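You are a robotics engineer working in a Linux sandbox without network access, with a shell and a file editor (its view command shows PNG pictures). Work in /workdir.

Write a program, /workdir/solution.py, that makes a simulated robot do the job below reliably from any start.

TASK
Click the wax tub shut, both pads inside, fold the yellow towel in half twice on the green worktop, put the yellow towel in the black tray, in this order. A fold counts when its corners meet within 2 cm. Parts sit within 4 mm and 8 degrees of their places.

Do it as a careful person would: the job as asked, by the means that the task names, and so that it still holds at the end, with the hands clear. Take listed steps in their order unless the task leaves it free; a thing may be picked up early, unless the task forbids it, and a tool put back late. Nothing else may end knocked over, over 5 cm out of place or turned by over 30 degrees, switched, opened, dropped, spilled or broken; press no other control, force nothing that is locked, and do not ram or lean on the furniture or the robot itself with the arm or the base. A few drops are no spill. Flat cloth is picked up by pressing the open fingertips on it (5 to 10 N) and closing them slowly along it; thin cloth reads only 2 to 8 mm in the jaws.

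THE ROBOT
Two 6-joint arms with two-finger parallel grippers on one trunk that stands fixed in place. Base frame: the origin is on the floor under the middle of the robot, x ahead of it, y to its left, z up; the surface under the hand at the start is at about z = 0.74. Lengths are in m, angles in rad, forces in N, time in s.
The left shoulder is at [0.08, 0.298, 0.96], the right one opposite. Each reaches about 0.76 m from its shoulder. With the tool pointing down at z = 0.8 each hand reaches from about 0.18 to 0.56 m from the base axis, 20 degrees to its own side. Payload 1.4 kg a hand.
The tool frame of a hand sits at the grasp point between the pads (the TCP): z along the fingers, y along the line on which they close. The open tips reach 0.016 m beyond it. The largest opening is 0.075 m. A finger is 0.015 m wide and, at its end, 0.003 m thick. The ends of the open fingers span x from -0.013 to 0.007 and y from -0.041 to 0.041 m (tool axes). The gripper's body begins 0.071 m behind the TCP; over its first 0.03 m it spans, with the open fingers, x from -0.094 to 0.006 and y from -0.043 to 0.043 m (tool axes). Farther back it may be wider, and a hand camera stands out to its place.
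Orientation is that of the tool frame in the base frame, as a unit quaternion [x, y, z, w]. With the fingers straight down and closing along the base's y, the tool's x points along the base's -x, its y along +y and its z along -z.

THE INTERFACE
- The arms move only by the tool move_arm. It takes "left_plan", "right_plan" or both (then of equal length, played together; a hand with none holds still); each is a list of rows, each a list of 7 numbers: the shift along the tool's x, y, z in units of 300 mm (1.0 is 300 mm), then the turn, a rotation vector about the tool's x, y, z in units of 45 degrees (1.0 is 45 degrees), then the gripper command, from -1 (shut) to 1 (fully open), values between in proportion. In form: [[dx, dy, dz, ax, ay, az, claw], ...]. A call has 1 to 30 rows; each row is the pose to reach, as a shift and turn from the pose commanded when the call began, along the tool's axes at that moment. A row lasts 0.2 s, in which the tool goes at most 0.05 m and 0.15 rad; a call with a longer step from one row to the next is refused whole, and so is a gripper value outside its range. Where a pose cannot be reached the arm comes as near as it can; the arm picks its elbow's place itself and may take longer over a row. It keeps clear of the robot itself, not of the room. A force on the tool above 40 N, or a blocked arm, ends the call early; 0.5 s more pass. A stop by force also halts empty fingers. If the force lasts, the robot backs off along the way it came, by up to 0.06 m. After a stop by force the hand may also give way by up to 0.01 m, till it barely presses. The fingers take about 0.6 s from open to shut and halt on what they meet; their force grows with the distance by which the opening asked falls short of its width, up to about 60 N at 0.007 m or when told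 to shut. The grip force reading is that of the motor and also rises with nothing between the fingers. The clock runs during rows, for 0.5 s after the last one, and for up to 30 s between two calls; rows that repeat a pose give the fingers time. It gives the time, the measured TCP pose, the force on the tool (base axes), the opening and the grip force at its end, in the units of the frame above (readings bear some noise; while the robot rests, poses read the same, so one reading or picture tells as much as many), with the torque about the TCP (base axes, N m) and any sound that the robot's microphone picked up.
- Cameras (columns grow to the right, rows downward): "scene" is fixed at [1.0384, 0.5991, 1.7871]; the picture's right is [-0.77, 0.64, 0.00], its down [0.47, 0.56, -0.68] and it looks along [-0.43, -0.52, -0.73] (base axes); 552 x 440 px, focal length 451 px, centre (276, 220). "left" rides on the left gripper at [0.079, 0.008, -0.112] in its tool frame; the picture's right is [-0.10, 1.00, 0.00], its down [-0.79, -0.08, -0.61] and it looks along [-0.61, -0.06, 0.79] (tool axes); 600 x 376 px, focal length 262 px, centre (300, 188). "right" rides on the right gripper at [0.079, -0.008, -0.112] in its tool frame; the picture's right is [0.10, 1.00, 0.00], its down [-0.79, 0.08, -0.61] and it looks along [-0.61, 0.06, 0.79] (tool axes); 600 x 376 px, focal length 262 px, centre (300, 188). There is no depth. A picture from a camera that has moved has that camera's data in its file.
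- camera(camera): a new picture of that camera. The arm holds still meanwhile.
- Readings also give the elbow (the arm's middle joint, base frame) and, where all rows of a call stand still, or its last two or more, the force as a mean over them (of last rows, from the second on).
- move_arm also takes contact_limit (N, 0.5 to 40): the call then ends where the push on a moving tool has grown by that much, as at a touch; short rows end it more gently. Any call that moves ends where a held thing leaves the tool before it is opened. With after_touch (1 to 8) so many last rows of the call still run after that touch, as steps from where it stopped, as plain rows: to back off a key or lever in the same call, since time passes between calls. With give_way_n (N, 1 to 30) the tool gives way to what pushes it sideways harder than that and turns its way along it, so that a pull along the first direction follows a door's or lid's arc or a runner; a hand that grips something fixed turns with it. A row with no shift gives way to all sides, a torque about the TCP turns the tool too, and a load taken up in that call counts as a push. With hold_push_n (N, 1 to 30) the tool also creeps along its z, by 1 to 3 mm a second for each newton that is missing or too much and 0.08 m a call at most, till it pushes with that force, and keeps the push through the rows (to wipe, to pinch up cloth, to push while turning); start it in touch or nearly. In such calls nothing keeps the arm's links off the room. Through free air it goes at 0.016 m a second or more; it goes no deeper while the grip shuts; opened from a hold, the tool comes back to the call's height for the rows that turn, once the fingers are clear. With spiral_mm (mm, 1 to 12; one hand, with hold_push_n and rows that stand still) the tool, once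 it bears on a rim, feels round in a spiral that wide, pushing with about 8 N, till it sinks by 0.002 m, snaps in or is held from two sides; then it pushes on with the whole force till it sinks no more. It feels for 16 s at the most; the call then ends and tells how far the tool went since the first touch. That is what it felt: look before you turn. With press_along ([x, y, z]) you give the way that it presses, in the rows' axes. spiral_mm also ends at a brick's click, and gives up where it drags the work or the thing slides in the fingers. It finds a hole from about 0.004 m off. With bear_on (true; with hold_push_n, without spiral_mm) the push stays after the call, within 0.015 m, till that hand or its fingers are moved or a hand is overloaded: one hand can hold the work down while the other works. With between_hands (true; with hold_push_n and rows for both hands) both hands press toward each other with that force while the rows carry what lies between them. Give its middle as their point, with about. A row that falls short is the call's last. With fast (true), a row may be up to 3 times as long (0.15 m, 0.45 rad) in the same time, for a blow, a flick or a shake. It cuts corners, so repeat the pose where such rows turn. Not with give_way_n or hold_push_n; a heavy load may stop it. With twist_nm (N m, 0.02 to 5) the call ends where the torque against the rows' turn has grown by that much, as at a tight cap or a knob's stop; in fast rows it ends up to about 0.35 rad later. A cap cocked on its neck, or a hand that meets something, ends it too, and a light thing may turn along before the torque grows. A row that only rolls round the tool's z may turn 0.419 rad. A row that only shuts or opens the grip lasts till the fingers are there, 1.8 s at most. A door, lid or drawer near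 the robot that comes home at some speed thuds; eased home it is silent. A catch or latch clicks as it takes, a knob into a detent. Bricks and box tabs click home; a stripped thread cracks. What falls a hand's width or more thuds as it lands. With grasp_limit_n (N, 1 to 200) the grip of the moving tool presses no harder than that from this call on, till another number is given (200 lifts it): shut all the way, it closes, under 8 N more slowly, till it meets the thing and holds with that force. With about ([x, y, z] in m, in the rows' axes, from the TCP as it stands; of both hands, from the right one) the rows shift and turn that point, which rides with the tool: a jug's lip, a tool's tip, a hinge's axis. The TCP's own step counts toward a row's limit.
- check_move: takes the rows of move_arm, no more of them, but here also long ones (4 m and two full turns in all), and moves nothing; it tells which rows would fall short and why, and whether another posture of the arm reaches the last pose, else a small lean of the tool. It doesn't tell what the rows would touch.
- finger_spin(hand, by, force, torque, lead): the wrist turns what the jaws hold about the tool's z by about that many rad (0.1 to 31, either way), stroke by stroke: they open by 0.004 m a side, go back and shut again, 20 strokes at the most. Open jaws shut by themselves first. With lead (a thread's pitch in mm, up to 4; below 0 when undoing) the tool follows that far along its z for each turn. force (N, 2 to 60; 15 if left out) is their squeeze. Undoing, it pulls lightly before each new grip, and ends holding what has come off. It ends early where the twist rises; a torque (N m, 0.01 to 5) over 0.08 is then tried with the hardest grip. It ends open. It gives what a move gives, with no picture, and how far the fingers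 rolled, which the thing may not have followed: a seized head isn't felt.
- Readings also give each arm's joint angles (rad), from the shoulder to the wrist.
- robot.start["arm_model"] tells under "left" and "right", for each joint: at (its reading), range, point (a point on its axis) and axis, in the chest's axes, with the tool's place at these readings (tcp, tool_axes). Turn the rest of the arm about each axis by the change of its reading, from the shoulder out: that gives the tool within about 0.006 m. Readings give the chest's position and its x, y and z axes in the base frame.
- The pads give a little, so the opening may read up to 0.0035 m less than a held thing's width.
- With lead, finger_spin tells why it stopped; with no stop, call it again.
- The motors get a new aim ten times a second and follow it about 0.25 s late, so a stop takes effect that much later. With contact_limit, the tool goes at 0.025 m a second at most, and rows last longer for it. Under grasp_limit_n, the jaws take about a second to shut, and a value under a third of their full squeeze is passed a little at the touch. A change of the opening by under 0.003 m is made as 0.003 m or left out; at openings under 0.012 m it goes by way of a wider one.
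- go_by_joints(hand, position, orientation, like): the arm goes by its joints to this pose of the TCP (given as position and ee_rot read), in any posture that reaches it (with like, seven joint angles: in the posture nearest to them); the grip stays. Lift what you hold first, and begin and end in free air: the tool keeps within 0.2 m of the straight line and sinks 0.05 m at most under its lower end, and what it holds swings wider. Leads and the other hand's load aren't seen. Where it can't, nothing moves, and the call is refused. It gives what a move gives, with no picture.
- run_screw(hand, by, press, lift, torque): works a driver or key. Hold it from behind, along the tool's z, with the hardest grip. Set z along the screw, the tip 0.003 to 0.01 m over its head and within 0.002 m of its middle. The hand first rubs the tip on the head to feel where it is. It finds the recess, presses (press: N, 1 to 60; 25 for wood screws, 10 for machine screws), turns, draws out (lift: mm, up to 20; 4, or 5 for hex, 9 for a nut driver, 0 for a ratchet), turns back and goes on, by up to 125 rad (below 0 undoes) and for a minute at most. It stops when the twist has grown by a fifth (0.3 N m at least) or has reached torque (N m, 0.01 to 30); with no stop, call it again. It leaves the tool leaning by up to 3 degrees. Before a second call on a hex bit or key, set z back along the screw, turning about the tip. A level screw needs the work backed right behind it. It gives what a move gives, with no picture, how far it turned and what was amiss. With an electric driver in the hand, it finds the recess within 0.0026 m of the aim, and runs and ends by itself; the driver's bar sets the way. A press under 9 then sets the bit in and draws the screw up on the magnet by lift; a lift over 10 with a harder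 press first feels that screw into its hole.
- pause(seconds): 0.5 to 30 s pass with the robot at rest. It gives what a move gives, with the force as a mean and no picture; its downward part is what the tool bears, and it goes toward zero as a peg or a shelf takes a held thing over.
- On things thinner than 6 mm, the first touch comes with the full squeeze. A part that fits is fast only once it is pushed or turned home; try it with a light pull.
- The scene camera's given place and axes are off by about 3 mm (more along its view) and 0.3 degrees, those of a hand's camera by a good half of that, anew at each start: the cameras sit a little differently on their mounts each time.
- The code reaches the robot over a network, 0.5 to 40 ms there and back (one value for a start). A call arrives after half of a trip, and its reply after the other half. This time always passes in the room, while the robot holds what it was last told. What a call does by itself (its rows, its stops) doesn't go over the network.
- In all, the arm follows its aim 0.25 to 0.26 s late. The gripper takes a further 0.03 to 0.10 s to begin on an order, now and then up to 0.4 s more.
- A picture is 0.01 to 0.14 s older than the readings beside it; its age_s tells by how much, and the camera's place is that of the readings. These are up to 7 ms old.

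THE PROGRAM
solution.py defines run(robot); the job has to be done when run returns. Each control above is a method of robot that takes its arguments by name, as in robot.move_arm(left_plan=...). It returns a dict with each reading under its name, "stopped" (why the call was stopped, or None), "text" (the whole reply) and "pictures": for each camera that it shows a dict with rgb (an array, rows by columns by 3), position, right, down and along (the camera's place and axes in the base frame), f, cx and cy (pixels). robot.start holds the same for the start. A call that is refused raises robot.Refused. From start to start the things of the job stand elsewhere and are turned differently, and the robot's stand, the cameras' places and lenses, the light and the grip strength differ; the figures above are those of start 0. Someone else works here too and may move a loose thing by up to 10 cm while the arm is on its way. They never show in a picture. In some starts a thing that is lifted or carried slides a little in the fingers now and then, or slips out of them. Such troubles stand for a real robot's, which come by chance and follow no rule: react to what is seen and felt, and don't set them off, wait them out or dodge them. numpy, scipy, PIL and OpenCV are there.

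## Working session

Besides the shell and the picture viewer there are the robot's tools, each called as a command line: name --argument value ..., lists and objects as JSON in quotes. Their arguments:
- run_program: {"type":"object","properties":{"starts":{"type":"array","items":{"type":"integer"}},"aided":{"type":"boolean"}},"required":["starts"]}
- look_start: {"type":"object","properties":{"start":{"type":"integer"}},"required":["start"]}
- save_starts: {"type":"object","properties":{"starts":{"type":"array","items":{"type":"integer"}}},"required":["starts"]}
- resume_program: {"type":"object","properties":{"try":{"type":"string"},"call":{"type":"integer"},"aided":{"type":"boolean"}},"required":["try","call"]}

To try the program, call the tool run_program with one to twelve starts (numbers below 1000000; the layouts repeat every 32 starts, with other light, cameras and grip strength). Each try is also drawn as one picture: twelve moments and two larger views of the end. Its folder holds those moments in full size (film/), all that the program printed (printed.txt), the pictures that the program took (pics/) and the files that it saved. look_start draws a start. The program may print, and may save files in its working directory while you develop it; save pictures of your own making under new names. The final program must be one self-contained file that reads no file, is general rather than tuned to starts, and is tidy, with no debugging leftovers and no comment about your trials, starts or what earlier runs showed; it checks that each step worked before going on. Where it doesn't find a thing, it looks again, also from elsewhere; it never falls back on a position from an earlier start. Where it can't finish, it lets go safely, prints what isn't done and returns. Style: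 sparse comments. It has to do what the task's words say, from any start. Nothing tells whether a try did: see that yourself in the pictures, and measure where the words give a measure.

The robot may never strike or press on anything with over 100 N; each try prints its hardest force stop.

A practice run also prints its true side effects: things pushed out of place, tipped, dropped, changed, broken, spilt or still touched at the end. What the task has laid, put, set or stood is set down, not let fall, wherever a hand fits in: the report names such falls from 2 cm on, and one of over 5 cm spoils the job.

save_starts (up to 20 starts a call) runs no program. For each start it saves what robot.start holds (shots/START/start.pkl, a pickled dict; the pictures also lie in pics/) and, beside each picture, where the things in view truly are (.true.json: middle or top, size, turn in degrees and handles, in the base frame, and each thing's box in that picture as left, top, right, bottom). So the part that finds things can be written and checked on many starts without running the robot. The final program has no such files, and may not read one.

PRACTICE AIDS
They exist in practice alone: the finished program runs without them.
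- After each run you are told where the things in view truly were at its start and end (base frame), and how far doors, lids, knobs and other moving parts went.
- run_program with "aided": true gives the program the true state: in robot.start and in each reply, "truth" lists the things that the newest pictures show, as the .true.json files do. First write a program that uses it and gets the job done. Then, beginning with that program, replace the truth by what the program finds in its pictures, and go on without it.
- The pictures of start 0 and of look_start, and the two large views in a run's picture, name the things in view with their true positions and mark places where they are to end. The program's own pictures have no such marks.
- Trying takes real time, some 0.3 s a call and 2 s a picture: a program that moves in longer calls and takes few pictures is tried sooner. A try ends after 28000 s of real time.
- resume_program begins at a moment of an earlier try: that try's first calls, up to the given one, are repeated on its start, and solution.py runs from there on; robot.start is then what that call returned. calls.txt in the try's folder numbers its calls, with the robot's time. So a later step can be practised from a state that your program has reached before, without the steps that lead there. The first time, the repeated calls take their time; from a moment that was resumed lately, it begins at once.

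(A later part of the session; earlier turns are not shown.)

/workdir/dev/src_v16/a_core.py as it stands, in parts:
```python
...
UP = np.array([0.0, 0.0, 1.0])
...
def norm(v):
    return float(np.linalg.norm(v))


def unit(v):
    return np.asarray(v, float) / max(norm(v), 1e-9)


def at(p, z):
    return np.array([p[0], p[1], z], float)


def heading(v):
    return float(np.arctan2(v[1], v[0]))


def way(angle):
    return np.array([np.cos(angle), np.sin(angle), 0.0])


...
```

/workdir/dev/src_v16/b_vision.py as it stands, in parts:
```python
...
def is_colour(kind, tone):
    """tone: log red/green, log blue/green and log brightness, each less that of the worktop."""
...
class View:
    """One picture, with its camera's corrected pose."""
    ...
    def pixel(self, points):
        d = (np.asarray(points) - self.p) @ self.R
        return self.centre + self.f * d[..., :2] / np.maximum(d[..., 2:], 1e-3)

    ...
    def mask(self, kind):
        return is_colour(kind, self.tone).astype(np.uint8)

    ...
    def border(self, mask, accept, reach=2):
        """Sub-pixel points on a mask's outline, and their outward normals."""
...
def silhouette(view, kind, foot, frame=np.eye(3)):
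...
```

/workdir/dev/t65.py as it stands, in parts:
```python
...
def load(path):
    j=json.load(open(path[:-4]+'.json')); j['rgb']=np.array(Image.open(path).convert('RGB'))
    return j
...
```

```bash
cd /workdir && grep -vE "TEXT|anchored" runs/184_start721/debug.txt | cut -c1-210 | head -150
```

```text
   0.0 VARIANT {}
  11.3 calibrated [11, 8] [array([-0.1,  0.2, -0. ,  0.7, -1. , -0.4]), array([-0.1,  0.1,  0.2,  1.1, -0.7,  4.8])]
  19.7 shut [ 9.8  1.1 47.2] 0.28 TRUE [322. 304. 740.] tilt 0
  19.7 inspect [531.7 262.  736.2] 0.99 TRUE [530. 262. 740.] tilt 0 0.0 1.0 [[0.74, 0.756, 0], [0.74, 0.756, 0]]
  25.7 pick pad [427.6 328.5 736.2] [427.2 328.9 736.3] 1.0 TRUE [428. 327. 740.] tilt 0 tilt 0.0
  28.1 pick pad [427.2 328.9 736.3] [427.5 328.9 736.3] 0.98 TRUE [428. 327. 740.] tilt 0 tilt 0.0
  30.0 floor 4.2 | l tip [428.7 328.1 740.6] F [-1.4 -0.5  6. ] w 74.9 g 0
  36.2 settled [-0.8 -0.1 -0.6] | l tip [426.7 328.8 747. ] F [-1.9  0.6  1. ] w 74.9 g 0
  41.5 held pad [426.1 329.9 758.2] 0.89 [-1.5  1.2 10.7] TRUE [427. 328. 763.] tilt 0
  47.0 held pad [524.8 291.9 831.8] 0.85 [-2.2  2.1 11.2] TRUE [528. 291. 836.] tilt 0
  47.0 align [530.4 259.9 737.6] [530.4 259.9 737.6] 0.87 TRUE [533. 261. 740.] tilt 0 tilt 0.0
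  49.9 held pad [529.8 257.2 818.5] 0.86 [-1.6  2.1 10.3] TRUE [533. 255. 822.] tilt 0
  49.9 align2 [530.6 261.6 737.6] 0.47 TRUE [533. 261. 740.] tilt 0
  52.2 GAP before pad
  53.8 GAP after pad
  54.7 entered | l tip [533.4 259.7 808.1] F [-0.7 -0.6  1.6] w 44.9 g 22
  54.7 GAP end pad
  55.9 held pad [530.8 261.2 797.4] 0.85 [-1.5  2.3 10.6] TRUE [534. 259. 801.] tilt 2
  60.7 shut [ 9.8  0.8 52.3] 0.07 TRUE [322. 304. 740.] tilt 0
  60.7 inspect [530.5 262.  736. ] 0.93 TRUE [533. 261. 740.] tilt 0 41.0 0.96 [[0.769, 0.785, 0], [0.74, 0.756, 0]]
  67.8 pick pad [313.9 406.6 737.6] [313.9 407.  736.6] 0.98 TRUE [315. 404. 740.] tilt 0 tilt 0.0
  70.5 pick pad [313.9 407.  736.6] [314.  407.3 736.6] 0.99 TRUE [315. 404. 740.] tilt 0 tilt 0.0
  72.3 floor 4.3 | l tip [311.6 407.2 740.8] F [ 0.3  1.3 10.3] w 74.8 g 0
  75.5 settled [-0.8  0.5 -1.8] | l tip [313.2 407.8 746. ] F [ 1.3 -0.5 -0.7] w 74.9 g 0
  80.7 held pad [312.3 408.9 759.8] 0.92 [-0.5  1.4 10.7] TRUE [313. 405. 765.] tilt 0
  85.4 held pad [528.3 293.2 831.4] 0.84 [-1.7  2.2 11. ] TRUE [532. 290. 836.] tilt 0
  85.4 align [530.2 262.5 737.2] [530.2 262.5 737.2] 0.84 TRUE [533. 261. 740.] tilt 0 tilt 0.0
  88.3 held pad [527.8 260.7 814.7] 0.85 [-1.2  2.1 10.1] TRUE [531. 258. 819.] tilt 1
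  88.3 align2 [530.1 264.7 737.2] 0.36 TRUE [533. 261. 740.] tilt 0
  91.8 GAP before pad
  92.9 GAP after pad
  93.8 entered | l tip [531.7 264.  807.3] F [-1.5  0.1  0.8] w 45.2 g 21
  93.8 GAP end pad
  95.0 held pad [529.2 264.5 796.3] 0.84 [-0.7  2.  10.4] TRUE [532. 262. 799.] tilt 2
  99.7 shut [ 0.   0.5 52.7] 0.09 TRUE [322. 304. 740.] tilt 0
  99.7 inspect [530.4 261.9 736.1] 1.0 TRUE [533. 261. 740.] tilt 0 67.0 0.98 [[0.769, 0.785, 0], [0.785, 0.801, 0]]
 107.7 pick lid [322.2 305.7 735.9] [322.2 306.2 735.6] 0.96 TRUE [322. 304. 740.] tilt 0 tilt 0.0
 110.1 pick lid [322.2 306.2 735.6] [322.2 306.2 735.6] 0.97 TRUE [322. 304. 740.] tilt 0 tilt 0.0
 111.9 floor 4.7 | l tip [318.  306.1 740.3] F [-2.5  1.7 12.1] w 74.8 g 0
 114.2 settled [-1.1 -0.  -1.4] | l tip [321.1 306.2 743.4] F [ 1.1  0.3 -0.7] w 75.0 g 0
 118.5 held lid [318.8 306.9 758.8] 0.97 [0.2 0.8 8.1] TRUE [320. 305. 763.] tilt 0
 124.0 held lid [527.2 287.6 835.1] 0.73 [-0.3  2.1  7.4] TRUE [530. 289. 839.] tilt 1
 124.0 align [529.9 259.2 736.8] [529.9 259.3 736.8] 0.72 TRUE [533. 261. 740.] tilt 0 tilt 0.0
 126.8 held lid [528.5 257.9 814.4] 0.8 [-0.1  2.2  7.6] TRUE [532. 256. 818.] tilt 1
 126.8 align2 [531.8 264.9 736.9] 0.33 TRUE [533. 261. 740.] tilt 0
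 130.5 GAP before lid est [-0.3 -1.6  6.6] true [ 2.7 -3.2  7.5] tilt 3/0 arc [0.03 0.32] hand tilt 0.00 F [ 1.  2. -0.]
 131.6 GAP after lid est [-0.4  0.4 -0.3] true [ 2.8 -2.2  0.5] tilt 2/1 arc [0.03 0.34] hand tilt 0.00 F [-0.  3.  2.]
 135.6 entered | l tip [535.  264.5 806.4] F [-6.6 -0.5  7.6] w 58.4 g 43
 135.6 GAP end lid est [-1.1 -0.8 -1.9] true [ 1.9 -1.2 -0.5] tilt 1/2 arc [0.03 0.34] hand tilt 0.00 F [0. 7. 8.]
 136.9 held lid [532.8 264.9 798.8] 0.76 [-0.4  2.3  7.6] TRUE [536. 262. 804.] tilt 1
 136.9 before TRUE [534. 260. 740.] tilt 2 TRUE [536. 262. 804.] tilt 1
 138.9 AGAIN the lid doesn't snap on
 152.8 shut [ 9.6  2.5 52.3] 0.07 TRUE [350. 300. 740.] tilt 0
 152.8 inspect [530.2 258.9 735.8] 0.99 TRUE [534. 260. 740.] tilt 0 65.0 0.97 [[0.785, 0.801, 0]]
 161.0 pick lid [349.6 301.2 735.3] [349.4 301.2 735.5] 0.96 TRUE [350. 300. 740.] tilt 0 tilt 0.0
 163.6 pick lid [349.4 301.2 735.5] [349.4 301.4 735.6] 0.98 TRUE [350. 300. 740.] tilt 0 tilt 0.0
 165.4 floor 5.0 | l tip [345.7 300.4 740.7] F [-1.3  1.8  9.6] w 74.9 g 0
 168.6 settled [-0.4 -0.7 -1.5] | l tip [349.  300.6 743.6] F [ 0.2 -0.5 -0.7] w 75.0 g 0
 172.9 held lid [347.4 301.6 759.5] 0.95 [0.2 0.9 8.2] TRUE [348. 300. 764.] tilt 0
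 178.5 held lid [529.5 286.9 833.7] 0.71 [-0.5  2.4  8.3] TRUE [533. 288. 837.] tilt 1
 178.5 align [530.3 258.4 737.1] [530.2 258.6 737.1] 0.71 TRUE [534. 260. 740.] tilt 0 tilt 0.0
 181.4 held lid [526.8 255.9 814.9] 0.73 [0.1 2.3 8. ] TRUE [530. 254. 818.] tilt 1
 181.4 align2 [532.2 264.  737.1] 0.29 TRUE [534. 260. 740.] tilt 0
 184.5 GAP before lid est [-0.4 -1.8  6.7] true [ 2.7 -3.2  7.5] tilt 3/0 arc [0.03 0.32] hand tilt 0.00 F [ 0. -2. -0.]
 185.6 GAP after lid est [-0.4 -1.6 -0. ] true [ 1.7 -3.2  1.5] tilt 2/0 arc [0.03 0.33] hand tilt 0.00 F [1. 2. 2.]
 189.6 entered | l tip [536.2 263.3 807.3] F [-5.7 -0.2  7.1] w 57.7 g 41
 189.6 GAP end lid est [-1.8 -1.8 -1.8] true [ 0.7 -3.1 -0.5] tilt 2/2 arc [0.03 0.34] hand tilt 0.00 F [0. 6. 7.]
 190.9 held lid [533.9 263.5 798.9] 0.72 [-0.   2.2  8.3] TRUE [537. 260. 804.] tilt 2
 190.9 before TRUE [534. 259. 740.] tilt 2 TRUE [537. 260. 804.] tilt 2
 192.9 AGAIN the lid doesn't snap on
 206.7 shut [10.8  2.6 52.2] 0.07 TRUE [346. 300. 740.] tilt 0
 206.7 inspect [530.4 259.7 735.6] 0.98 TRUE [534. 260. 740.] tilt 0 65.0 0.98 [[0.785, 0.801, 0]]
 214.8 pick lid [345.8 302.  735.5] [345.6 301.7 735.7] 0.96 TRUE [346. 300. 740.] tilt 0 tilt 0.0
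 217.5 pick lid [345.6 301.7 735.7] [345.6 301.7 735.8] 0.97 TRUE [346. 300. 740.] tilt 0 tilt 0.0
 219.3 floor 4.3 | l tip [341.3 301.3 740.1] F [-0.9  0.8  9.8] w 74.9 g 0
 220.4 settled [ 0.3 -0.4 -1.2] | l tip [345.9 301.3 743.4] F [-0.5 -0.2 -1.9] w 75.0 g 0
 224.9 held lid [343.1 302.2 758.8] 0.94 [1.3 1.1 7.5] TRUE [344. 300. 763.] tilt 0
 230.4 held lid [528.6 285.3 836.2] 0.71 [0.9 2.4 7.5] TRUE [532. 286. 839.] tilt 1
 230.4 align [530.5 258.3 736.9] [530.5 258.4 736.9] 0.71 TRUE [534. 260. 740.] tilt 0 tilt 0.0
 233.3 held lid [528.6 257.2 815. ] 0.79 [1.1 2.2 7.7] TRUE [531. 255. 818.] tilt 1
 233.3 align2 [532.2 263.5 736.9] 0.3 TRUE [534. 260. 740.] tilt 0
 237.3 GAP before lid est [-0.2 -1.5  7.4] true [ 1.8 -2.2  7.5] tilt 3/0 arc [0.03 0.32] hand tilt 0.00 F [1. 4. 0.]
 238.7 GAP after lid est [-0.3 -0.2  0.1] true [ 1.9 -1.2  1.5] tilt 2/0 arc [0.03 0.34] hand tilt 0.00 F [1. 4. 1.]
 242.7 entered | l tip [535.7 263.8 806.8] F [-6.5 -0.2  9.5] w 57.4 g 43
 242.7 GAP end lid est [-1.8 -1.3 -1.8] true [ 1.8 -2.2 -0.5] tilt 2/2 arc [0.03 0.34] hand tilt 0.00 F [ 0.  6. 10.]
 243.9 held lid [533.4 262.3 799.4] 0.72 [1.4 2.5 7. ] TRUE [536. 260. 804.] tilt 2
 243.9 before TRUE [534. 258. 740.] tilt 2 TRUE [536. 260. 804.] tilt 2
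 245.9 AGAIN the lid doesn't snap on
 259.9 shut [ 8.   2.1 52.7] 0.07 TRUE [346. 298. 740.] tilt 0
 259.9 inspect [530.9 257.9 735.7] 1.0 TRUE [534. 259. 740.] tilt 0 65.0 0.98 [[0.785, 0.801, 0]]
 267.9 pick lid [345.7 299.3 735.7] [345.5 299.5 736. ] 0.98 TRUE [346. 298. 740.] tilt 0 tilt 0.0
 270.6 pick lid [345.5 299.5 736. ] [345.5 299.4 735.7] 0.98 TRUE [346. 298. 740.] tilt 0 tilt 0.0
 272.6 floor 4.7 | l tip [342.  300.2 740.4] F [ 1.2  1.1 12. ] w 74.8 g 0
 273.8 settled [-1.7  0.2 -0.9] | l tip [343.8 299.6 743.9] F [ 0.8  0.7 -2.2] w 75.0 g 0
 277.8 held lid [343.9 300.8 757.1] 0.92 [-1.3  1.3  8.3] TRUE [345. 299. 762.] tilt 0
 283.4 held lid [531.3 289.7 835. ] 0.7 [-1.6  2.2  8.1] TRUE [534. 291. 838.] tilt 1
 283.4 align [531.3 257.3 736.7] [530.9 257.4 736.6] 0.77 TRUE [534. 259. 740.] tilt 0 tilt 0.0
 286.3 held lid [530.9 255.4 816. ] 0.73 [-0.8  2.3  7.4] TRUE [534. 254. 818.] tilt 2
 286.3 align2 [532.7 263.2 736.7] 0.3 TRUE [534. 259. 740.] tilt 0
 291.8 GAP before lid est [-0.5 -2.7  8.5] true [ 2.7 -4.2  7.5] tilt 5/0 arc [0.03 0.32] hand tilt 0.00 F [-1. -1.  0.]
 293.1 GAP after lid est [-0.5 -0.8  2.4] true [ 1.8 -2.2  2.5] tilt 5/0 arc [0.03 0.33] hand tilt 0.00 F [0. 1. 3.]
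 297.7 entered | l tip [536.7 260.5 807.8] F [-6.2  0.3  8.4] w 57.5 g 43
 297.7 GAP end lid est [-2.9 -1.8 -0.2] true [ 0.8 -2.1  0.5] tilt 3/3 arc [0.03 0.34] hand tilt 0.00 F [1. 6. 8.]
 298.9 held lid [534.3 261.1 800. ] 0.72 [-0.6  2.5  7.9] TRUE [537. 258. 804.] tilt 3
 298.9 before TRUE [535. 257. 740.] tilt 3 TRUE [537. 258. 804.] tilt 3
 301.0 AGAIN the lid doesn't snap on
 314.9 shut [ 8.9  1.4 52.4] 0.06 TRUE [349. 299. 740.] tilt 0
 314.9 inspect [531.4 259.1 735.4] 0.98 TRUE [535. 258. 740.] tilt 0 65.0 0.97 [[0.785, 0.801, 0]]
 322.9 pick lid [348.6 300.7 735.2] [348.5 300.7 735.5] 0.97 TRUE [349. 299. 740.] tilt 0 tilt 0.0
 325.6 pick lid [348.5 300.7 735.5] [348.2 300.7 735.6] 0.99 TRUE [349. 299. 740.] tilt 0 tilt 0.0
 327.4 floor 4.7 | l tip [345.1 300.1 740.3] F [ 0.9  0.8 10.5] w 74.3 g 0
 330.6 settled [ 1.1  0.4 -0. ] | l tip [349.3 301.  744.8] F [ 1.5 -0.2 -0.8] w 74.6 g 0
 335.0 held lid [346.  302.3 760.5] 0.95 [2.5 1.1 9.8] TRUE [347. 300. 764.] tilt 1
 340.6 held lid [531.5 284.4 833.2] 0.7 [2.2 2.1 9.6] TRUE [535. 286. 837.] tilt 0
 340.6 align [531.5 256.3 737. ] [531.2 256.5 737. ] 0.71 TRUE [535. 258. 740.] tilt 0 tilt 0.0
 343.6 held lid [530.7 255.5 814. ] 0.77 [2.4 2.3 9.2] TRUE [534. 254. 817.] tilt 0
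 343.6 align2 [532.  261.3 737. ] 0.28 TRUE [535. 258. 740.] tilt 0
 346.3 held lid [527.7 288.4 833.5] 0.75 [2.1 2.1 9.6] TRUE [530. 289. 837.] tilt 0
 346.3 align [532.2 256.6 736.3] [531.9 257.  736.3] 0.73 TRUE [535. 258. 740.] tilt 0 tilt 0.0
 349.3 held lid [531.5 257.2 813.2] 0.74 [2.1 2.2 9.4] TRUE [534. 256. 817.] tilt 0
 349.3 align2 [532.5 261.5 736.3] 0.3 TRUE [535. 258. 740.] tilt 0
 356.9 GAP before lid est [ 0.2 -1.7  7.7] true [ 2.8 -2.2  8.5] tilt 2/0 arc [0.02 0.32] hand tilt 0.00 F [-0.  3.  0.]
 358.2 GAP after lid est [0.3 0.5 0.6] true [ 3.  -0.2  0.5] tilt 2/0 arc [0.02 0.33] hand tilt 0.00 F [0. 4. 2.]
 362.4 entered | l tip [535.1 263.4 808.4] F [-5.2  0.8  7.5] w 57.5 g 44
 362.4 GAP end lid est [-1.5 -0.6 -1.3] true [ 1.9 -1.1 -0.5] tilt 1/2 arc [0.02 0.34] hand tilt 0.00 F [1. 5. 8.]
 363.6 held lid [533.  260.9 798.1] 0.75 [2.5 2.1 9.9] TRUE [536. 259. 803.] tilt 1
 363.6 before TRUE [535. 257. 740.] tilt 2 TRUE [536. 259. 803.] tilt 1
 365.8 AGAIN the lid doesn't snap on
 379.8 shut [ 9.   1.9 52.3] 0.07 TRUE [343. 299. 740.] tilt 0
 379.8 inspect [531.9 259.2 735.6] 0.97 TRUE [535. 258. 740.] tilt 0 65.0 0.98 [[0.785, 0.801, 0]]
 387.8 pick lid [343.4 299.3 735.6] [343.2 299.7 735.4] 0.98 TRUE [343. 299. 740.] tilt 0 tilt 0.0
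 390.4 pick lid [343.2 299.7 735.4] [343.  300.3 735.7] 0.99 TRUE [343. 299. 740.] tilt 0 tilt 0.0
 392.3 floor 4.6 | l tip [340.  299.4 740.3] F [-0.4  0.3  9.3] w 74.9 g 0
 393.4 settled [-0.7 -0.9 -1.8] | l tip [342.3 299.4 743.1] F [ 0.3  1.6 -3. ] w 75.0 g 0
 397.7 held lid [341.8 300.5 759.2] 0.94 [-0.5  1.1  7. ] TRUE [343. 299. 763.] tilt 0
 403.2 held lid [531.7 283.2 835.6] 0.68 [-0.9  2.2  7.6] TRUE [535. 284. 839.] tilt 1
 403.2 align [531.7 255.8 736.9] [531.6 255.7 736.9] 0.71 TRUE [535. 258. 740.] tilt 0 tilt 0.0
 406.2 held lid [530.2 253.9 813.8] 0.73 [-0.5  2.6  6.9] TRUE [533. 252. 816.] tilt 1
 406.2 align2 [533.5 261.4 736.9] 0.3 TRUE [535. 258. 740.] tilt 0
 410.9 GAP before lid est [ 0.2 -0.9  4.7] true [ 1.8 -2.1  4.5] tilt 3/0 arc [0.03 0.33] hand tilt 0.00 F [-1.  0. -0.]
 412.3 GAP after lid est [0.3 0.6 1.1] true [ 2.9 -1.2  1.5] tilt 3/0 arc [0.03 0.34] hand tilt 0.00 F [0. 1. 3.]
 416.3 entered | l tip [536.6 259.8 806.7] F [-6.5  0.4  9. ] w 57.5 g 44
 416.3 GAP end lid est [-1.9 -0.5 -1. ] true [ 0.8 -2.1 -0.5] tilt 2/3 arc [0.03 0.34] hand tilt 0.00 F [1. 6. 9.]
 417.5 held lid [534.3 260.5 799.3] 0.71 [-0.7  2.4  7.5] TRUE [537. 257. 804.] tilt 2
 417.5 before TRUE [536. 256. 740.] tilt 2 TRUE [537. 257. 804.] tilt 2
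 419.6 AGAIN the lid doesn't snap on
 433.6 shut [ 8.   2.  52.8] 0.08 TRUE [349. 299. 740.] tilt 0
 433.6 inspect [532.2 257.5 735.5] 0.99 TRUE [535. 257. 740.] tilt 0 65.0 0.98 [[0.785, 0.801, 0]]
 441.6 pick lid [349.6 299.1 736. ] [349.2 299.6 735.5] 0.98 TRUE [349. 299. 740.] tilt 0 tilt 0.0
 444.3 pick lid [349.2 299.6 735.5] [349.3 300.  735.4] 0.97 TRUE [349. 299. 740.] tilt 0 tilt 0.0
```

```bash
cd /workdir && cat src/c_tub.py
```

```text
def hand_points():
    """A rough shell of the fingers, open and gripping, the gripper's body and the camera, from the fingertips in tool axes."""
    points = [(x, side * (opening / 2 + y), -0.076 * t)
              for opening in (OPEN, 0.04) for t in np.linspace(0, 1, 8) for side in (-1, 1)
              for x, y in ((0.008 - 0.016 * t, 0.0), (-0.012 - 0.06 * t, 0.0), (-0.03 * t, 0.004 + 0.036 * t))]
    points += [(x, y, -0.087) for x in (-0.096, -0.06, -0.03, 0.004) for y in (-0.06, -0.03, 0, 0.03, 0.06)]
    points += [(0.077 + x, y, -0.128 + z) for x in (-0.02, 0.02) for y in (-0.025, 0, 0.025) for z in (-0.02, 0.02)]
    return np.array(points)


def clearance(p, R, things):
    """The least distance between the hand and round things, given as (kind, foot)."""
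    points = p + hand_points() @ R.T
    least = 1.0
    for kind, foot in things:
        radius, _, top = SHAPES[kind][0]
        across = np.linalg.norm(points[:, :2] - foot[:2], axis=1) - radius - 0.002
        least = min(least, np.maximum(across, points[:, 2] - foot[2] - top - 0.004).min())
    return least


def lookout(p, R, tilt):
    """Where a hand has to be for its camera to see a place past what it carries."""
    return at(p, CARRY) + np.cross(R[:, 1], UP) * np.clip(0.03 - 0.09 * tilt, 0, 0.04)


def hides(view, tub, foot):
    """Whether a place is seen within the tub's outline, as its label and contents are."""
    u, v = view.pixel(foot + UP * 0.008).round().astype(int)
    mask = silhouette(view, "tub", tub)
    return 0 <= v < mask.shape[0] and 0 <= u < mask.shape[1] and bool(mask[v, u])


class Tub:
    """The left hand puts the pads into the tub and presses the lid on."""

    TILTS = np.radians([0, 5, -5, 10, -10, 15, -15, 20, -20, 25, -25, 30, -30, 35, -35, 40, 45, 48])

    def __init__(self, rig):
        self.rig, self.arm = rig, rig.left
        self.things = []
        self.tilt = 0.0
        self.level, self.pads = TABLE, 0
        self.carried = None

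    def others(self, foot):
        return [(kind, other) for kind, other in self.things if norm(other[:2] - foot[:2]) > 0.02]

    def known(self, kind):
        return [foot for name, foot in self.things if name == kind]

    def note(self, view, kinds=KINDS):
        """Updates the list of things by a view; what it should show but doesn't is struck off."""
        for kind in kinds:
            feet = find_round(view, kind, self.level if view.arm else TABLE)
            if kind != "tub":
                feet = [foot for foot in feet if not any(hides(view, tub, foot) for tub in self.known("tub"))]
            for foot in self.known(kind):
                gone = view.bare(silhouette(view, kind, foot)) > 0.6
                if not gone and all(norm(foot - new) > 0.035 for new in feet):
                    feet.append(foot)
            self.things = [item for item in self.things if item[0] != kind]
            self.things += [(kind, foot) for foot in feet[:2 if kind == "pad" else 1]]

    def look(self, arm=None):
        view = self.rig.look(arm)
        self.note(view, [kind for kind in KINDS[::-1] if not (self.carried and self.carried[0] == kind)])
        return view

    def posture(self, p, tilts):
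        """The cost, tilt and orientation of the best way to hold the hand at p and above it: upright, clear and unstretched."""
        options, arm, others = [], self.arm, self.others(p)
        above = at(p, max(CARRY, p[2] + 0.04))
        for turn in np.radians([0, 20, -20, 40, -40, 60, -60, 80, -80, 100, -100]):
            for tilt in tilts:
                R = facing(arm.bearing(p) + turn, tilt)
                room = min(clearance(p, R, others), 0.015)
                if room > -0.004 and (p - 0.13 * R[:, 2])[0] > 0.23:
                    cost = 0.002 * abs(turn) + 0.0005 * norm(rotvec(arm.R.T @ R)) + 0.02 * abs(tilt) - room
                    options.append((cost, tilt, R, False))
        while options:
            options.sort(key=lambda option: -option[0])
            cost, tilt, R, rated = options.pop()
            if not rated:
                bend = arm.bend(above, R)
                least = min(bend, arm.bend(lookout(p, R, tilt), R)) if p[2] > TABLE + RIM / 2 else bend
                options += [(cost + 0.035 * max(0.95 - least, 0), tilt, R, True)] if bend else []
            elif self.rig.allows(arm, [(above, R), (p, R)]):
                return cost, tilt, R
        return None

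    def travel(self, p, R, **options):
        arm = self.arm
        high = max(CARRY, p[2])
        path = [(at(arm.p, high), arm.R)] if arm.p[2] < high - 0.015 else []
        if norm(rotvec(arm.R.T @ R)) > 2.3:
            # The short way round might lead past the wrist's stop.
            midway = at(arm.p + p + 0.3 * (arm.base - p), 2 * high) / 2
            path.append((midway, facing(arm.bearing(midway), self.tilt)))
        return self.rig.move({arm: path + [(at(p, high), R)] + ([(p, R)] if p[2] < high else [])}, **options)

    def nearest(self, kind, p):
        """The nearest thing of a kind; if none is known, it is sought from several places."""
        for place in (None, (0.3, 0.3), (0.42, 0.15), (0.38, 0.48), (0.26, 0.1), (0.26, 0.5), (0.47, 0.3)):
            if self.known(kind):
                return min(self.known(kind), key=lambda foot: norm(foot[:2] - p[:2]))
            if place:
                self.travel(at(place, 0.95), facing(self.arm.bearing(place), 0.3 * (place[0] > 0.35)))
                self.look(self.arm)
            self.look()
        raise Trouble(f"the {kind} can't be found")

    def hover(self, kind, foot, tilts):
        """Goes above a thing, following it if it is moved. Returns its foot, the hand's orientation and the view."""
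        rig, arm = self.rig, self.arm
        for _ in range(8):
            top = foot + UP * RIM * (kind == "tub")
            best = self.posture(top, tilts) or (not self.carried and self.posture(top, self.TILTS))
            if not best:
                raise Again(f"the {kind} is out of reach")
            _, self.tilt, R = best
            p = at(foot, CARRY)
            if self.carried:
                beyond = lookout(p, R, self.tilt)
                p = next((q for q in (beyond, (p + beyond) / 2) if rig.allows(arm, [(q, R)])), p)
            self.travel(p, R, opening=arm.opening if self.carried else OPEN)
            view = self.look(arm)
            if self.carried:
                self.held(view)
            now, share = fit_round(view, kind, foot, height=1e-4 if self.carried else 0.004, reach=14)
            if share > 0.25 and norm(now[:2] - foot[:2]) < 0.012:
                return now, R, view
            debug('hover', kind, mm(foot), mm(now), round(share, 2))
            if share < 0.5:
                self.look()
                now = at(self.nearest(kind, foot), foot[2])
            foot = now
        raise Again(f"the {kind} isn't where it was seen")

    def held(self, view, least=0.62):
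        """Where the carried thing's foot lies; it may have slid in the jaws."""
        arm = self.arm
        kind, offset, frame = self.carried
        if abs(arm.width - 2 * SHAPES[kind][0][0]) < 0.005:
            for reach in (4, 14):
                foot, share = fit_round(view, kind, arm.p + arm.R @ offset, arm.R @ frame, 0.004, reach, close=True)
                debug('held', kind, mm(foot), round(share, 2), mm(arm.R.T @ (foot - arm.p)), true_foot(self.rig, kind, foot))
                if share > least:
                    self.carried = (kind, arm.R.T @ (foot - arm.p), frame)
                    return foot
        raise Again(f"the {kind} has slipped")

    def pick(self, kind, foot, tilts):
        """Feels for the worktop round a thing, rises a little and takes it."""
        rig, arm = self.rig, self.arm
        foot, R, _ = self.hover(kind, foot, tilts)
        # A tilted finger's lowest corner lies beside its middle.
        lowest = UP * 0.005 * abs(np.sin(self.tilt))
        for height, step, slack in ((0.036, 0.03, 0.02), (0.026, 0.004, 0.005)):
            if clearance(foot, R, self.others(foot)) < -0.006:
                raise Again("something is in the way")
            rig.move({arm: [(foot + UP * height + lowest, R)]}, step=step)
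            now, share = fit_round(self.look(arm), kind, foot, height=0.004, reach=12)
            debug('pick', kind, mm(foot), mm(now), round(share, 2), true_foot(rig, kind, now), 'tilt', self.tilt)
            if share < 0.3 or norm(now[:2] - foot[:2]) > slack:
                raise Again(f"the {kind} has moved")
            foot = now
        rig.move({arm: [(foot - UP * 0.004 + lowest, R)]}, step=0.006)
        floor = arm.p[2] - lowest[2]
        show(rig, 'floor %.1f' % mm(floor - foot[2]))
        if floor > foot[2] + 0.012:
            raise Again("a finger has landed on something")
        floor = min(floor, foot[2] + 0.007)
        grasp = at(foot, floor + GRIP_HEIGHT[kind]) + lowest * (kind == "lid")
        rig.move({arm: [(grasp, R)]}, step=0.004)
        rig.settle({arm: grasp}, across=0.002, height=0.0018)
        show(rig, 'settled %s' % mm(arm.p - grasp))
        self.carried = (kind, arm.R.T @ (at(foot, foot[2]) - arm.p), arm.R.T)
        rig.grip([arm], 0.0, grasp_limit_n=SQUEEZE[kind])
        self.things = self.others(foot)
        rig.move({arm: [(arm.p + UP * 0.025, R)]}, step=0.012)
        self.held(rig.look(arm))

    def let_go(self, opening=OPEN):
        arm = self.arm
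        self.rig.grip([arm], opening, rows=1)
        self.carried = None
        if arm.p[2] < CARRY:
            self.rig.move({arm: [(at(arm.p, max(CARRY, arm.p[2] + 0.03)), arm.R)]}, step=0.015)

    def bare_places(self):
        """Places on the bare worktop that the hand can reach at any tilt, each with the orientation for it."""
        scene = self.look()
        green = scene.mask("green")
        ring = np.array([way(a) * r for a in np.arange(12) * np.pi / 6 for r in (0.015, 0.045)])
        places = [np.array([x, y, self.level]) for x in np.arange(0.3, 0.53, 0.025) for y in np.arange(0.1, 0.56, 0.025)]
        for place in sorted(places, key=lambda p: norm(p[:2] - (0.38, 0.33))):
            u, v = np.clip(scene.pixel(place + ring).round().astype(int), 0, np.array(green.shape[::-1]) - 1).T
            if green[v, u].all() and all(norm(place - foot) > 0.085 for _, foot in self.things):
                best = self.posture(place, [self.tilt])
                if best:
                    yield place, best[2]

    def set_down(self):
        """Sets down what the hand still holds."""
        rig, arm = self.rig, self.arm
        if self.carried and arm.width > 0.01 and not rig.snapped:
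            for place, R in islice(self.bare_places(), 4):
                low = place - UP * (R @ self.carried[1])[2]
                if not self.travel(place + UP * 0.03, R) and not rig.snapped:
                    rig.move({arm: [(low + UP * 0.001, R)]}, step=0.006)
                # A snap means that the tub has come along, wedged in the lid, and now stands shut.
                if rig.snapped or arm.p[2] < low[2] + 0.013:
                    self.things.append(("tub" if rig.snapped else self.carried[0], place))
                    break
            else:
                rig.move({arm: [(at(arm.p, TABLE), arm.R)]}, step=0.006, contact_limit=12)
        self.let_go()

    def make_room(self, foot):
        """Carries the tub, just above the worktop, to where it no longer bars the way to a thing."""
        rig, arm = self.rig, self.arm
        tub, R, _ = self.hover("tub", self.nearest("tub", foot), self.TILTS)
        for place, turned in self.bare_places():
            path = np.linspace(tub, place, 12)
            if norm(place - foot) > 0.14 and all(norm(p - other) > 0.065 for p in path for _, other in self.others(tub)):
                break
        else:
            raise Again("there is no free place for the tub")
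        debug('room', mm(tub), mm(place), true_foot(rig, 'tub', tub), self.tilt)
        rig.move({arm: [(tub + UP * 0.085, R)]}, step=0.012)
        rig.settle({arm: tub + UP * 0.085}, across=0.002, height=0.005)
        if not rig.move({arm: [(tub + UP * 0.026, R)]}, step=0.005, contact_limit=15):
            rig.grip([arm], 0.0, grasp_limit_n=SQUEEZE["tub"])
            shots(rig, 'gripped', [arm])
            if abs(arm.width - 2 * SHAPES["tub"][0][0]) < 0.007:
                z = arm.p[2]
                rig.move({arm: [(at(arm.p, z + 0.012), arm.R), (at(place, z + 0.012), turned)]}, step=0.012)
                shots(rig, 'carried', [arm]); debug(true_foot(rig, 'tub', tub))
                rig.move({arm: [(at(place, z - 0.002), turned)]}, step=0.005)
                shots(rig, 'lowered', [arm]); debug(true_foot(rig, 'tub', tub))
                self.things = self.others(tub) + [("tub", place)]
        self.let_go()

    def fetch(self, kind):
        """Takes a thing at a tilt that also suits the tub; if there is none, it is moved to a better place first."""
        mouth = self.nearest("tub", self.arm.p) + UP * RIM
        foot = self.nearest(kind, mouth)
        options = []
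        for tilt in self.TILTS[(np.abs(self.TILTS - self.tilt) < np.radians(16)) & (self.TILTS >= min(self.tilt, -0.1))]:
            both = [self.posture(p, [tilt]) for p in (foot, mouth)]
            if all(both):
                options.append((both[0][0] + both[1][0], tilt))
        if options:
            return self.pick(kind, foot, [min(options)[1]])
        if norm(foot[:2] - mouth[:2]) < 0.14 and not self.posture(foot, self.TILTS):
            self.make_room(foot)
            raise Again(f"the tub bars the way to the {kind}")
        self.pick(kind, foot, self.TILTS)
        raise Again(f"the {kind} needs another grip")

    def inspect(self):
        """Looks at the tub with the empty hand and presses down what isn't home. Returns how many of its three parts are."""
        rig, arm = self.rig, self.arm
        for pressed in range(4):
            tub, R, view = self.hover("tub", self.nearest("tub", arm.p), self.TILTS)
            lid, share = fit_round(view, "lid", at(tub, self.level + LID_SEAT), height=0.004, reach=12, close=True)
            lidded = self.pads == 2 and share > 0.6
            debug('shut', mm(lid - at(tub, self.level)), round(share, 2), true_foot(self.rig, 'lid', tub))
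            if lidded and (rig.snapped or pressed) and abs(lid[2] - self.level - LID_SEAT) < 0.006:
                return 3
            if not lidded:
                if self.pads:
                    # Pads near the rim blur its outline, so its height is taken from before.
                    tub = fit_round(view, "tub", at(tub, self.level))[0]
                tub, share = fit_round(view, "mouth", tub, height=0.001 if self.pads else 0.004, reach=5)
                top, fit = filling(view, tub)
                debug('inspect', mm(tub), round(share, 2), true_foot(rig, 'tub', tub), mm(top), round(fit, 2), [t['foot_top_z'] + [t['tilt']] for t in truth(rig, 'wax pad')])
                if share > 0.5 and fit > 0.85 and (pressed or top < 0.053 or (share > 0.7 and top < 0.068)):
                    self.level = tub[2] if share > 0.85 else self.level
                    self.pads = int(top > 0.03) + int(top > 0.053)
                    return self.pads
            top = at(lid if lidded else tub, self.level + RIM)
            rig.move({arm: [(top + UP * 0.025, R)]}, opening=0.0, hold=3)
            rig.move({arm: [(top - UP * 0.008 * (not lidded), R)]}, step=0.006)
            if lidded:
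                self.press()
            self.let_go(0.0)
        raise Trouble("something is stuck in the tub's mouth")

    def enter(self, depth):
        """Lowers the carried thing onto the tub, to a depth below the rim. Returns how deep it has got."""
        rig, arm = self.rig, self.arm
        for _ in range(5):
            tub, R, view = self.hover("tub", at(self.nearest("tub", arm.p), self.level), [self.tilt])
            mouth, share = fit_round(view, "mouth", tub, height=0.002, reach=6)
            mouth = mouth if share > 0.4 else tub
            tub = fit_round(view, "tub", mouth, reach=4)[0]
            debug('align', mm(tub), mm(mouth), round(share, 2), true_foot(rig, 'tub', tub), 'tilt', self.tilt)
            mouth = mouth + UP * (RIM + 0.001)
            above = mouth + UP * 0.016 - R @ self.carried[1]
            rig.move({arm: [(above + UP * 0.008, R), (above, R)]}, step=0.012)
            view = rig.look(arm)
            self.held(view)
            now, share = fit_round(view, "tub", tub, reach=6)
            debug('align2', mm(now), round(share, 2), true_foot(rig, 'tub', tub))
            if share > 0.2 and norm(now - tub) < (0.009 if share > 0.28 else 0.004):
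                mouth += now - tub
                break
            if view.bare(silhouette(view, "tub", tub)) < 0.03:
                break
            self.look(arm)
        else:
            raise Again("the tub keeps moving")
        if self.carried[0] == "lid":
            # Its skirt meets the rim before the arc below has ended, so it is aimed a little ahead.
            mouth = mouth + unit(at(-arm.R[:, 0], 0)) * 0.0008
        rig.settle({arm: mouth + UP * 0.006 - arm.R @ self.carried[1]}, across=0.003, height=0.0025)
        for _ in range(2):
            # The shoulder alone does the lowering, on an arc that is aimed at the mouth.
            arc = arm.fk(arm.q)[2][:3, 1]
            gap = (arm.p + arm.R @ self.carried[1] - mouth)[2]
            rig.settle({arm: mouth + arc * gap / arc[2] - arm.R @ self.carried[1]}, across=0.0006, height=0.01, tries=4)
        debug('GAP before', gap_note(self, mouth))
        rig.creep({arm: arm.motor + np.eye(6)[1] * ((gap + 0.003) / -arc[2] + arm.lag(arm.q))})
        debug('GAP after', gap_note(self, mouth))
        rig.settle({arm: mouth - UP * depth - arm.R @ self.carried[1]}, across=0.002, height=0.002, tries=3)
        show(rig, 'entered')
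        debug('GAP end', gap_note(self, mouth))
        # The rim now hides part of its outline.
        return (mouth - self.held(rig.look(arm), 0.42))[2]

    def insert_pad(self):
        for _ in range(3):
            if self.enter(0.006) > 0.0015:
                return self.let_go(0.056)
        raise Again("the pad doesn't go in")

    def press(self):
        """Presses harder and harder till the lid snaps."""
        rig, arm = self.rig, self.arm
        for force in (8, 14, 20, 26, 32):
            if not rig.snapped:
                rig.play({arm: [(rig.bearing_on(arm, -force * UP), 0.0)] * 2})
                show(rig, 'press %d' % force)
        rig.play({arm: [(arm.motor, 0.0)] * 2})

    def wedged(self):
        """Lifts the lid off the tub. Returns whether the tub has come up with it, and then sets both back."""
        rig, arm = self.rig, self.arm
        p, R, before = arm.p, arm.R, rig.look()
        shape = silhouette(before, "tub", self.nearest("tub", p))
        debug('before', true_foot(rig, 'tub', p), true_foot(rig, 'lid', p))
        rig.move({arm: [(p + UP * 0.035, R)]}, step=0.008)
        if rig.look().bare(shape) < before.bare(shape) + 0.12:
            return False
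        rig.move({arm: [(p - UP * 0.004, R)]}, step=0.006)
        return True

    def cap(self):
        """A lid that meets the rim turns askew in the jaws: it is pressed straight if partly in, else gripped anew."""
        if self.enter(0.01) > 0.004 or (not self.rig.snapped and self.wedged()):
            self.press()
        if not self.rig.snapped:
            raise Again("the lid doesn't snap on")
        self.let_go()

    def close(self, views):
        for view in views:
            if view.arm is not self.rig.right:
                self.note(view, KINDS[::-1])
        why = ""
        for _ in range(14):
            try:
                parts = self.inspect()
                if parts == 3:
                    return
                self.rig.snapped = False
                if parts < 2:
                    self.fetch("pad")
                    self.insert_pad()
                else:
                    self.fetch("lid")
                    self.cap()
            except Again as again:
                why = str(again)
                debug('AGAIN', why)
                self.set_down()
                self.look()
        raise Trouble(why)
```

```bash
cd /workdir && grep -E "AGAIN|GAP (before|end) lid|entered|press|MARK|STOP" runs/184_start721/debug.txt | cut -c1-170 | sed -n '25,80p'; echo; for d in runs/*/debug.txt; do n=$(grep -c "doesn't snap on" $d); [ $n -ge 2 ] && echo $d $n; done; ls runs/184_start721/pics | grep left.png | tr '\n' ' ' | cut -c1-900
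```

```text
 416.3 GAP end lid est [-1.9 -0.5 -1. ] true [ 0.8 -2.1 -0.5] tilt 2/3 arc [0.03 0.34] hand tilt 0.00 F [1. 6. 9.]
 419.6 AGAIN the lid doesn't snap on
 468.9 GAP before lid est [-0.3 -1.9  6.2] true [ 1.8 -3.1  6.5] tilt 3/0 arc [0.03 0.32] hand tilt 0.00 F [ 0.  4. -1.]
 474.0 entered | l tip [536.4 259.3 809.1] F [-4.2  0.9  7.4] w 57.5 g 43
 474.0 GAP end lid est [-1.6 -0.2 -1.2] true [ 0.9 -1.1 -0.5] tilt 2/2 arc [0.03 0.33] hand tilt 0.00 F [1. 4. 7.]
 477.2 AGAIN the lid doesn't snap on
 526.8 GAP before lid est [-0.2 -2.3  7.9] true [ 1.8 -3.1  8.5] tilt 3/0 arc [0.03 0.32] hand tilt 0.00 F [ 0.  3. -0.]
 532.2 entered | l tip [536.7 257.4 807.2] F [-4.2  1.   7.5] w 57.5 g 43
 532.2 GAP end lid est [-2.   0.  -1.4] true [ 0.9 -1.1 -0.5] tilt 2/2 arc [0.03 0.34] hand tilt 0.00 F [1. 4. 8.]
 535.4 AGAIN the lid doesn't snap on
 595.9 GAP before lid est [-0.2 -1.6  9.7] true [ 1.8 -2.1  9.5] tilt 2/0 arc [0.03 0.31] hand tilt 0.00 F [-1.  2. -0.]
 601.3 entered | l tip [537.8 257.  807.6] F [-7.4  1.3  8.1] w 57.5 g 43
 601.3 GAP end lid est [-3.3 -1.5 -2.1] true [-0.1 -1.  -2.5] tilt 1/4 arc [0.03 0.34] hand tilt 0.00 F [2. 7. 8.]
 604.5 AGAIN the lid doesn't snap on
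 653.8 GAP before lid est [-0.3 -1.1  5.1] true [ 1.8 -3.1  6.5] tilt 1/0 arc [0.03 0.32] hand tilt 0.00 F [1. 5. 0.]
 659.0 entered | l tip [538.  256.5 806.1] F [-4.1 -0.2  7.4] w 57.5 g 44
 659.0 GAP end lid est [-1.7  0.3 -3.8] true [-1.1 -0.9 -1.5] tilt 1/0 arc [0.03 0.34] hand tilt 0.00 F [0. 4. 7.]
 661.2 press 8 | l tip [537.1 256.5 805.2] F [ 0.2 -0.2  9.5] w 57.5 g 43
 662.1 press 14 | l tip [533.4 257.4 794.3] F [-1.8  1.5 14.5] w 57.5 g 44
 668.0 MARK first_fold 586
 685.4 pressed | l tip [360.  187.2 743. ] F [ 0.4 -0.3  9.3] w 36.1 g 0 | r tip [ 378.4 -129.   741.1] F [0.5 0.9 8.4] w 36.0 g 0
 722.7 MARK second_fold 638
 738.0 pressed | r tip [ 430.1 -142.1  742. ] F [0.9 1.  8.5] w 48.3 g 0
 763.0 MARK stow 673
 776.8 pressed | r tip [ 408.7 -115.9  746.3] F [ 2.8  1.8 10.7] w 73.5 g 0
 801.6 MARK tuck_in 705

runs/174_start1142/debug.txt 3
runs/184_start721/debug.txt 9
000_left.png 002_left.png 006_left.png 011_left.png 016_left.png 022_left.png 025_left.png 029_left.png 032_left.png 046_left.png 050_left.png 053_left.png 060_left.png 066_left.png 076_left.png 079_left.png 083_left.png 093_left.png 096_left.png 100_left.png 108_left.png 114_left.png 124_left.png 127_left.png 131_left.png 139_left.png 143_left.png 146_left.png 151_left.png 153_left.png 157_left.png 160_left.png 173_left.png 179_left.png 182_left.png 185_left.png 194_left.png 198_left.png 201_left.png 204_left.png 206_left.png 211_left.png 213_left.png 225_left.png 232_left.png 235_left.png 238_left.png 245_left.png 248_left.png 251_left.png 256_left.png 258_left.png 262_left.png 264_left.png 276_left.png 282_left.png 285_left.png 289_left.png 295_left.png 298_left.png 302_left.png 308_left.png 310_left.png 314_left.png 316_left.png 328_left.png 333_left.png 336_left.png 339_left.png 348
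```

```bash
cd /workdir && cat > dev/t72.py <<'E'
import sys,pickle,numpy as np,cv2
src=open('/workdir/src/a_core.py').read()+open('/workdir/src/b_vision.py').read()+open('/workdir/src/c_tub.py').read()
exec(src)
def debug(*a): pass
def mkview(e):
    _,name,pic,info,truth,clock=e
    v=View(pic); v.p,v.R=info['p'],info['R']; v.arm=name!='scene' or None
    return v
if __name__=='__main__':
    L=pickle.load(open('/workdir/runs/%s/log.pkl'%sys.argv[1],'rb'))
    import re
    T=open('/workdir/runs/%s/debug.txt'%sys.argv[1]).read()
    ims=[]
    for t in map(float,sys.argv[2:]):
        e=[e for e in L if e[0]=='pic' and e[1]=='left' and abs(e[5]-t)<0.06][0]
        v=mkview(e)
        m=re.search(r'%.1f align2? \[(.*?)\]'%t,T); foot=np.array(m.group(1).split(),float)/1000
        im=cv2.resize(e[2]['rgb'][...,::-1].copy(),None,fx=3,fy=3,interpolation=cv2.INTER_CUBIC)
        s=silhouette(v,'tub',foot)
        acc=lambda i,o:(is_colour('green',o)|is_colour('towel',o))&~is_colour('green',i)&~is_colour('towel',i)&~is_colour('pad',i)
        pts=v.border(s,acc,3)[0]
        for c in cv2.findContours(s,cv2.RETR_EXTERNAL,cv2.CHAIN_APPROX_NONE)[0]:
            for p in c[::4,0]: cv2.circle(im,(int(p[0]*3+1),int(p[1]*3+1)),1,(255,0,255),-1)
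        for p in pts: cv2.circle(im,(int(p[0]*3+1),int(p[1]*3+1)),1,(0,0,255),-1)
        c=(v.pixel(foot+UP*0.04)*3).astype(int); x0=int(np.clip(c[0]-330,0,1800-660)); y0=int(np.clip(c[1]-350,0,1128-700))
        ims.append(im[y0:y0+700,x0:x0+660])
    cv2.imwrite('/tmp/z.png',np.hstack(ims))
E
python3 dev/t72.py 184_start721 178.5 181.4
```

```text
(no output)
```

View /tmp/z.png

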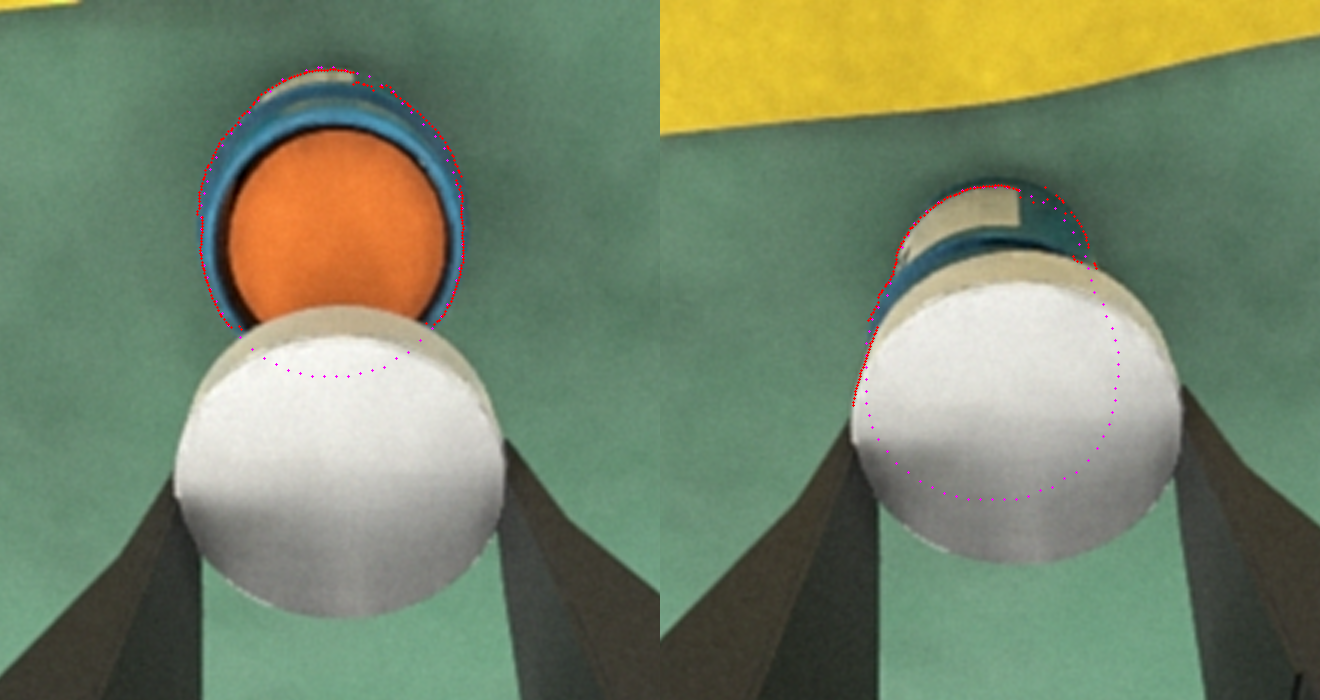

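```bash
cd /workdir && cat > dev/t73.py <<'E'
import sys,glob,re,pickle,numpy as np
from multiprocessing import Pool
def one(d):
    try: T=open(d+'/debug.txt').read(); 
    except: return []
    if 'align2' not in T or 'TRUE' not in T: return []
    try: L=pickle.load(open(d+'/log.pkl','rb'))
    except: return []
    out=[]
    vec=lambda s:np.array(s.split(),float)/1000
    pat=r' *(\S+) align \[([^\]]*)\] \[([^\]]*)\].*\n(?:.*(?:TEXT|STOP).*\n)* *(\S+) held (\w+) \[([^\]]*)\] (\S+) \[[^\]]*\] TRUE \[([^\]]*)\].*\n *\S+ align2 \[([^\]]*)\] (\S+) TRUE \[([^\]]*)\]'
    for m in re.finditer(pat,T):
        t1,tub,mouth,t2,kind,held,hs,theld,now,share,ttub=m.groups()
        f=lambda t:[e for e in L if e[0]=='pic' and e[1]=='left' and abs(e[5]-float(t))<0.06]
        if not f(t1) or not f(t2): continue
        out.append(dict(run=d[14:],t=float(t2),kind=kind,tub=vec(tub),mouth=vec(mouth),held=vec(held),theld=vec(theld),now=vec(now),share=float(share),ttub=vec(ttub),e1=f(t1)[0],e2=f(t2)[0]))
    return out
if __name__=='__main__':
    ds=[d for d in sorted(glob.glob('/workdir/runs/*_*')) if int(d[14:17])>=100]
    with Pool(4) as p: R=sum(p.map(one,ds),[])
    pickle.dump(R,open('/tmp/al.pkl','wb'))
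    print(len(R),sum(r['kind']=='lid' for r in R),len({r['run'] for r in R}))
E
nproc; time python3 dev/t73.py; ls -la /tmp/al.pkl
```

```text
2
369 155 109
-rw-r--r-- 1 agent agent 501242274 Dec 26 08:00 /tmp/al.pkl
real	0m8.874s
user	0m2.640s
sys	0m3.860s
```

```bash
cd /workdir && cat > dev/t74.py <<'E'
import sys; sys.argv=sys.argv[:1]+sys.argv[1:]
exec(open('/workdir/dev/t72.py').read().split("if __name__")[0])
np.set_printoptions(precision=1,suppress=True,linewidth=220)
R=pickle.load(open('/tmp/al.pkl','rb'))
def frame(r):
    hR=r['e2'][3]['hand'][1]; fx=unit(at(-hR[:,0],0)); return np.array([fx,np.cross(UP,fx),UP])
def err(r,now): return (frame(r)@((now-r['held'])-(r['ttub']-r['theld'])))[:2]*1000
if __name__=='__main__':
    for kind in ('lid','pad'):
        S=[r for r in R if r['kind']==kind and r['share']>0.2 and norm((r['now']-r['tub'])[:2])<0.009]
        E=np.array([err(r,r['now']+r['mouth']-r['tub']) for r in S]); E1=np.array([err(r,r['mouth']) for r in S]); E2=np.array([err(r,r['now']) for r in S])
        print(kind,len(S),'used',E.mean(0),E.std(0),'first only',E1.mean(0),E1.std(0),'second only',E2.mean(0),E2.std(0))
        for r,e in zip(S,E):
            if norm(e)>2.3 and kind=='lid': print('  ',r['run'],r['t'],e,r['share'])
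E
python3 dev/t74.py
```

```text
lid 153 used [-0.3  0. ] [1.3 0.7] first only [-0.3  0.2] [1.7 0.9] second only [-0.6 -0. ] [1.3 0.7]
   113_start1018 138.8 [-3.  0.] 0.57
   115_start376 293.4 [7.4 2.1] 0.24
   125_start433 131.1 [ 1.6 -1.7] 0.32
   174_start1139 158.1 [-2.3 -0.2] 0.45
   175_start1139 156.2 [-2.5 -0.5] 0.42
   184_start721 126.8 [ 1.9 -2.5] 0.33
   184_start721 181.4 [ 2.2 -1.5] 0.29
   184_start721 286.3 [ 2.8 -1.6] 0.3
   184_start721 349.3 [2.7 0.1] 0.3
   184_start721 459.8 [ 1.5 -2.5] 0.36
   184_start721 517.5 [ 2.7 -1.5] 0.33
   184_start721 647.6 [ 1.7 -2. ] 0.29
pad 209 used [-0.7  0.2] [1.1 0.6] first only [-0.   0.2] [1.5 0.9] second only [-1.   0.2] [0.9 0.6]
```

```bash
cd /workdir && cat > dev/t75.py <<'E'
exec(open('/workdir/dev/t74.py').read().split("\nif __name__")[0])
seen=set(); tiles=[]
for r in R:
    if r['kind']!='lid' or r['run'] in seen or r['share']<0.2: continue
    seen.add(r['run'])
    v=mkview(r['e2']); foot=at(r['held']+r['ttub']-r['theld'],r['now'][2])
    a=heading(v.p-foot)
    ang=a+np.radians(np.linspace(-80,80,160)); zs=np.linspace(0.062,-0.016,78)
    P=np.array([[foot+way(t)*0.027+UP*z for t in ang] for z in zs]); uv=v.pixel(P).astype(np.float32)
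    im=cv2.remap(r['e2'][2]['rgb'],uv[...,0],uv[...,1],cv2.INTER_LINEAR)[...,::-1].copy()
    g=cv2.remap(v.mask('green')*255,uv[...,0],uv[...,1],cv2.INTER_NEAREST)
    im[61,::6]=(0,0,255); im2=im.copy(); im2[g>0]=(0,255,0)
    t=np.hstack([im,im2[:,::2]]); cv2.putText(t,r['run'][:3]+r['run'][9:],(2,10),0,0.35,(0,0,255),1); tiles.append(t)
tiles=tiles[-60:]
while len(tiles)%5: tiles.append(tiles[0]*0)
cv2.imwrite('/tmp/z.png',np.vstack([np.hstack(tiles[i:i+5]) for i in range(0,len(tiles),5)]))
E
python3 dev/t75.py
```

```text
(no output)
```

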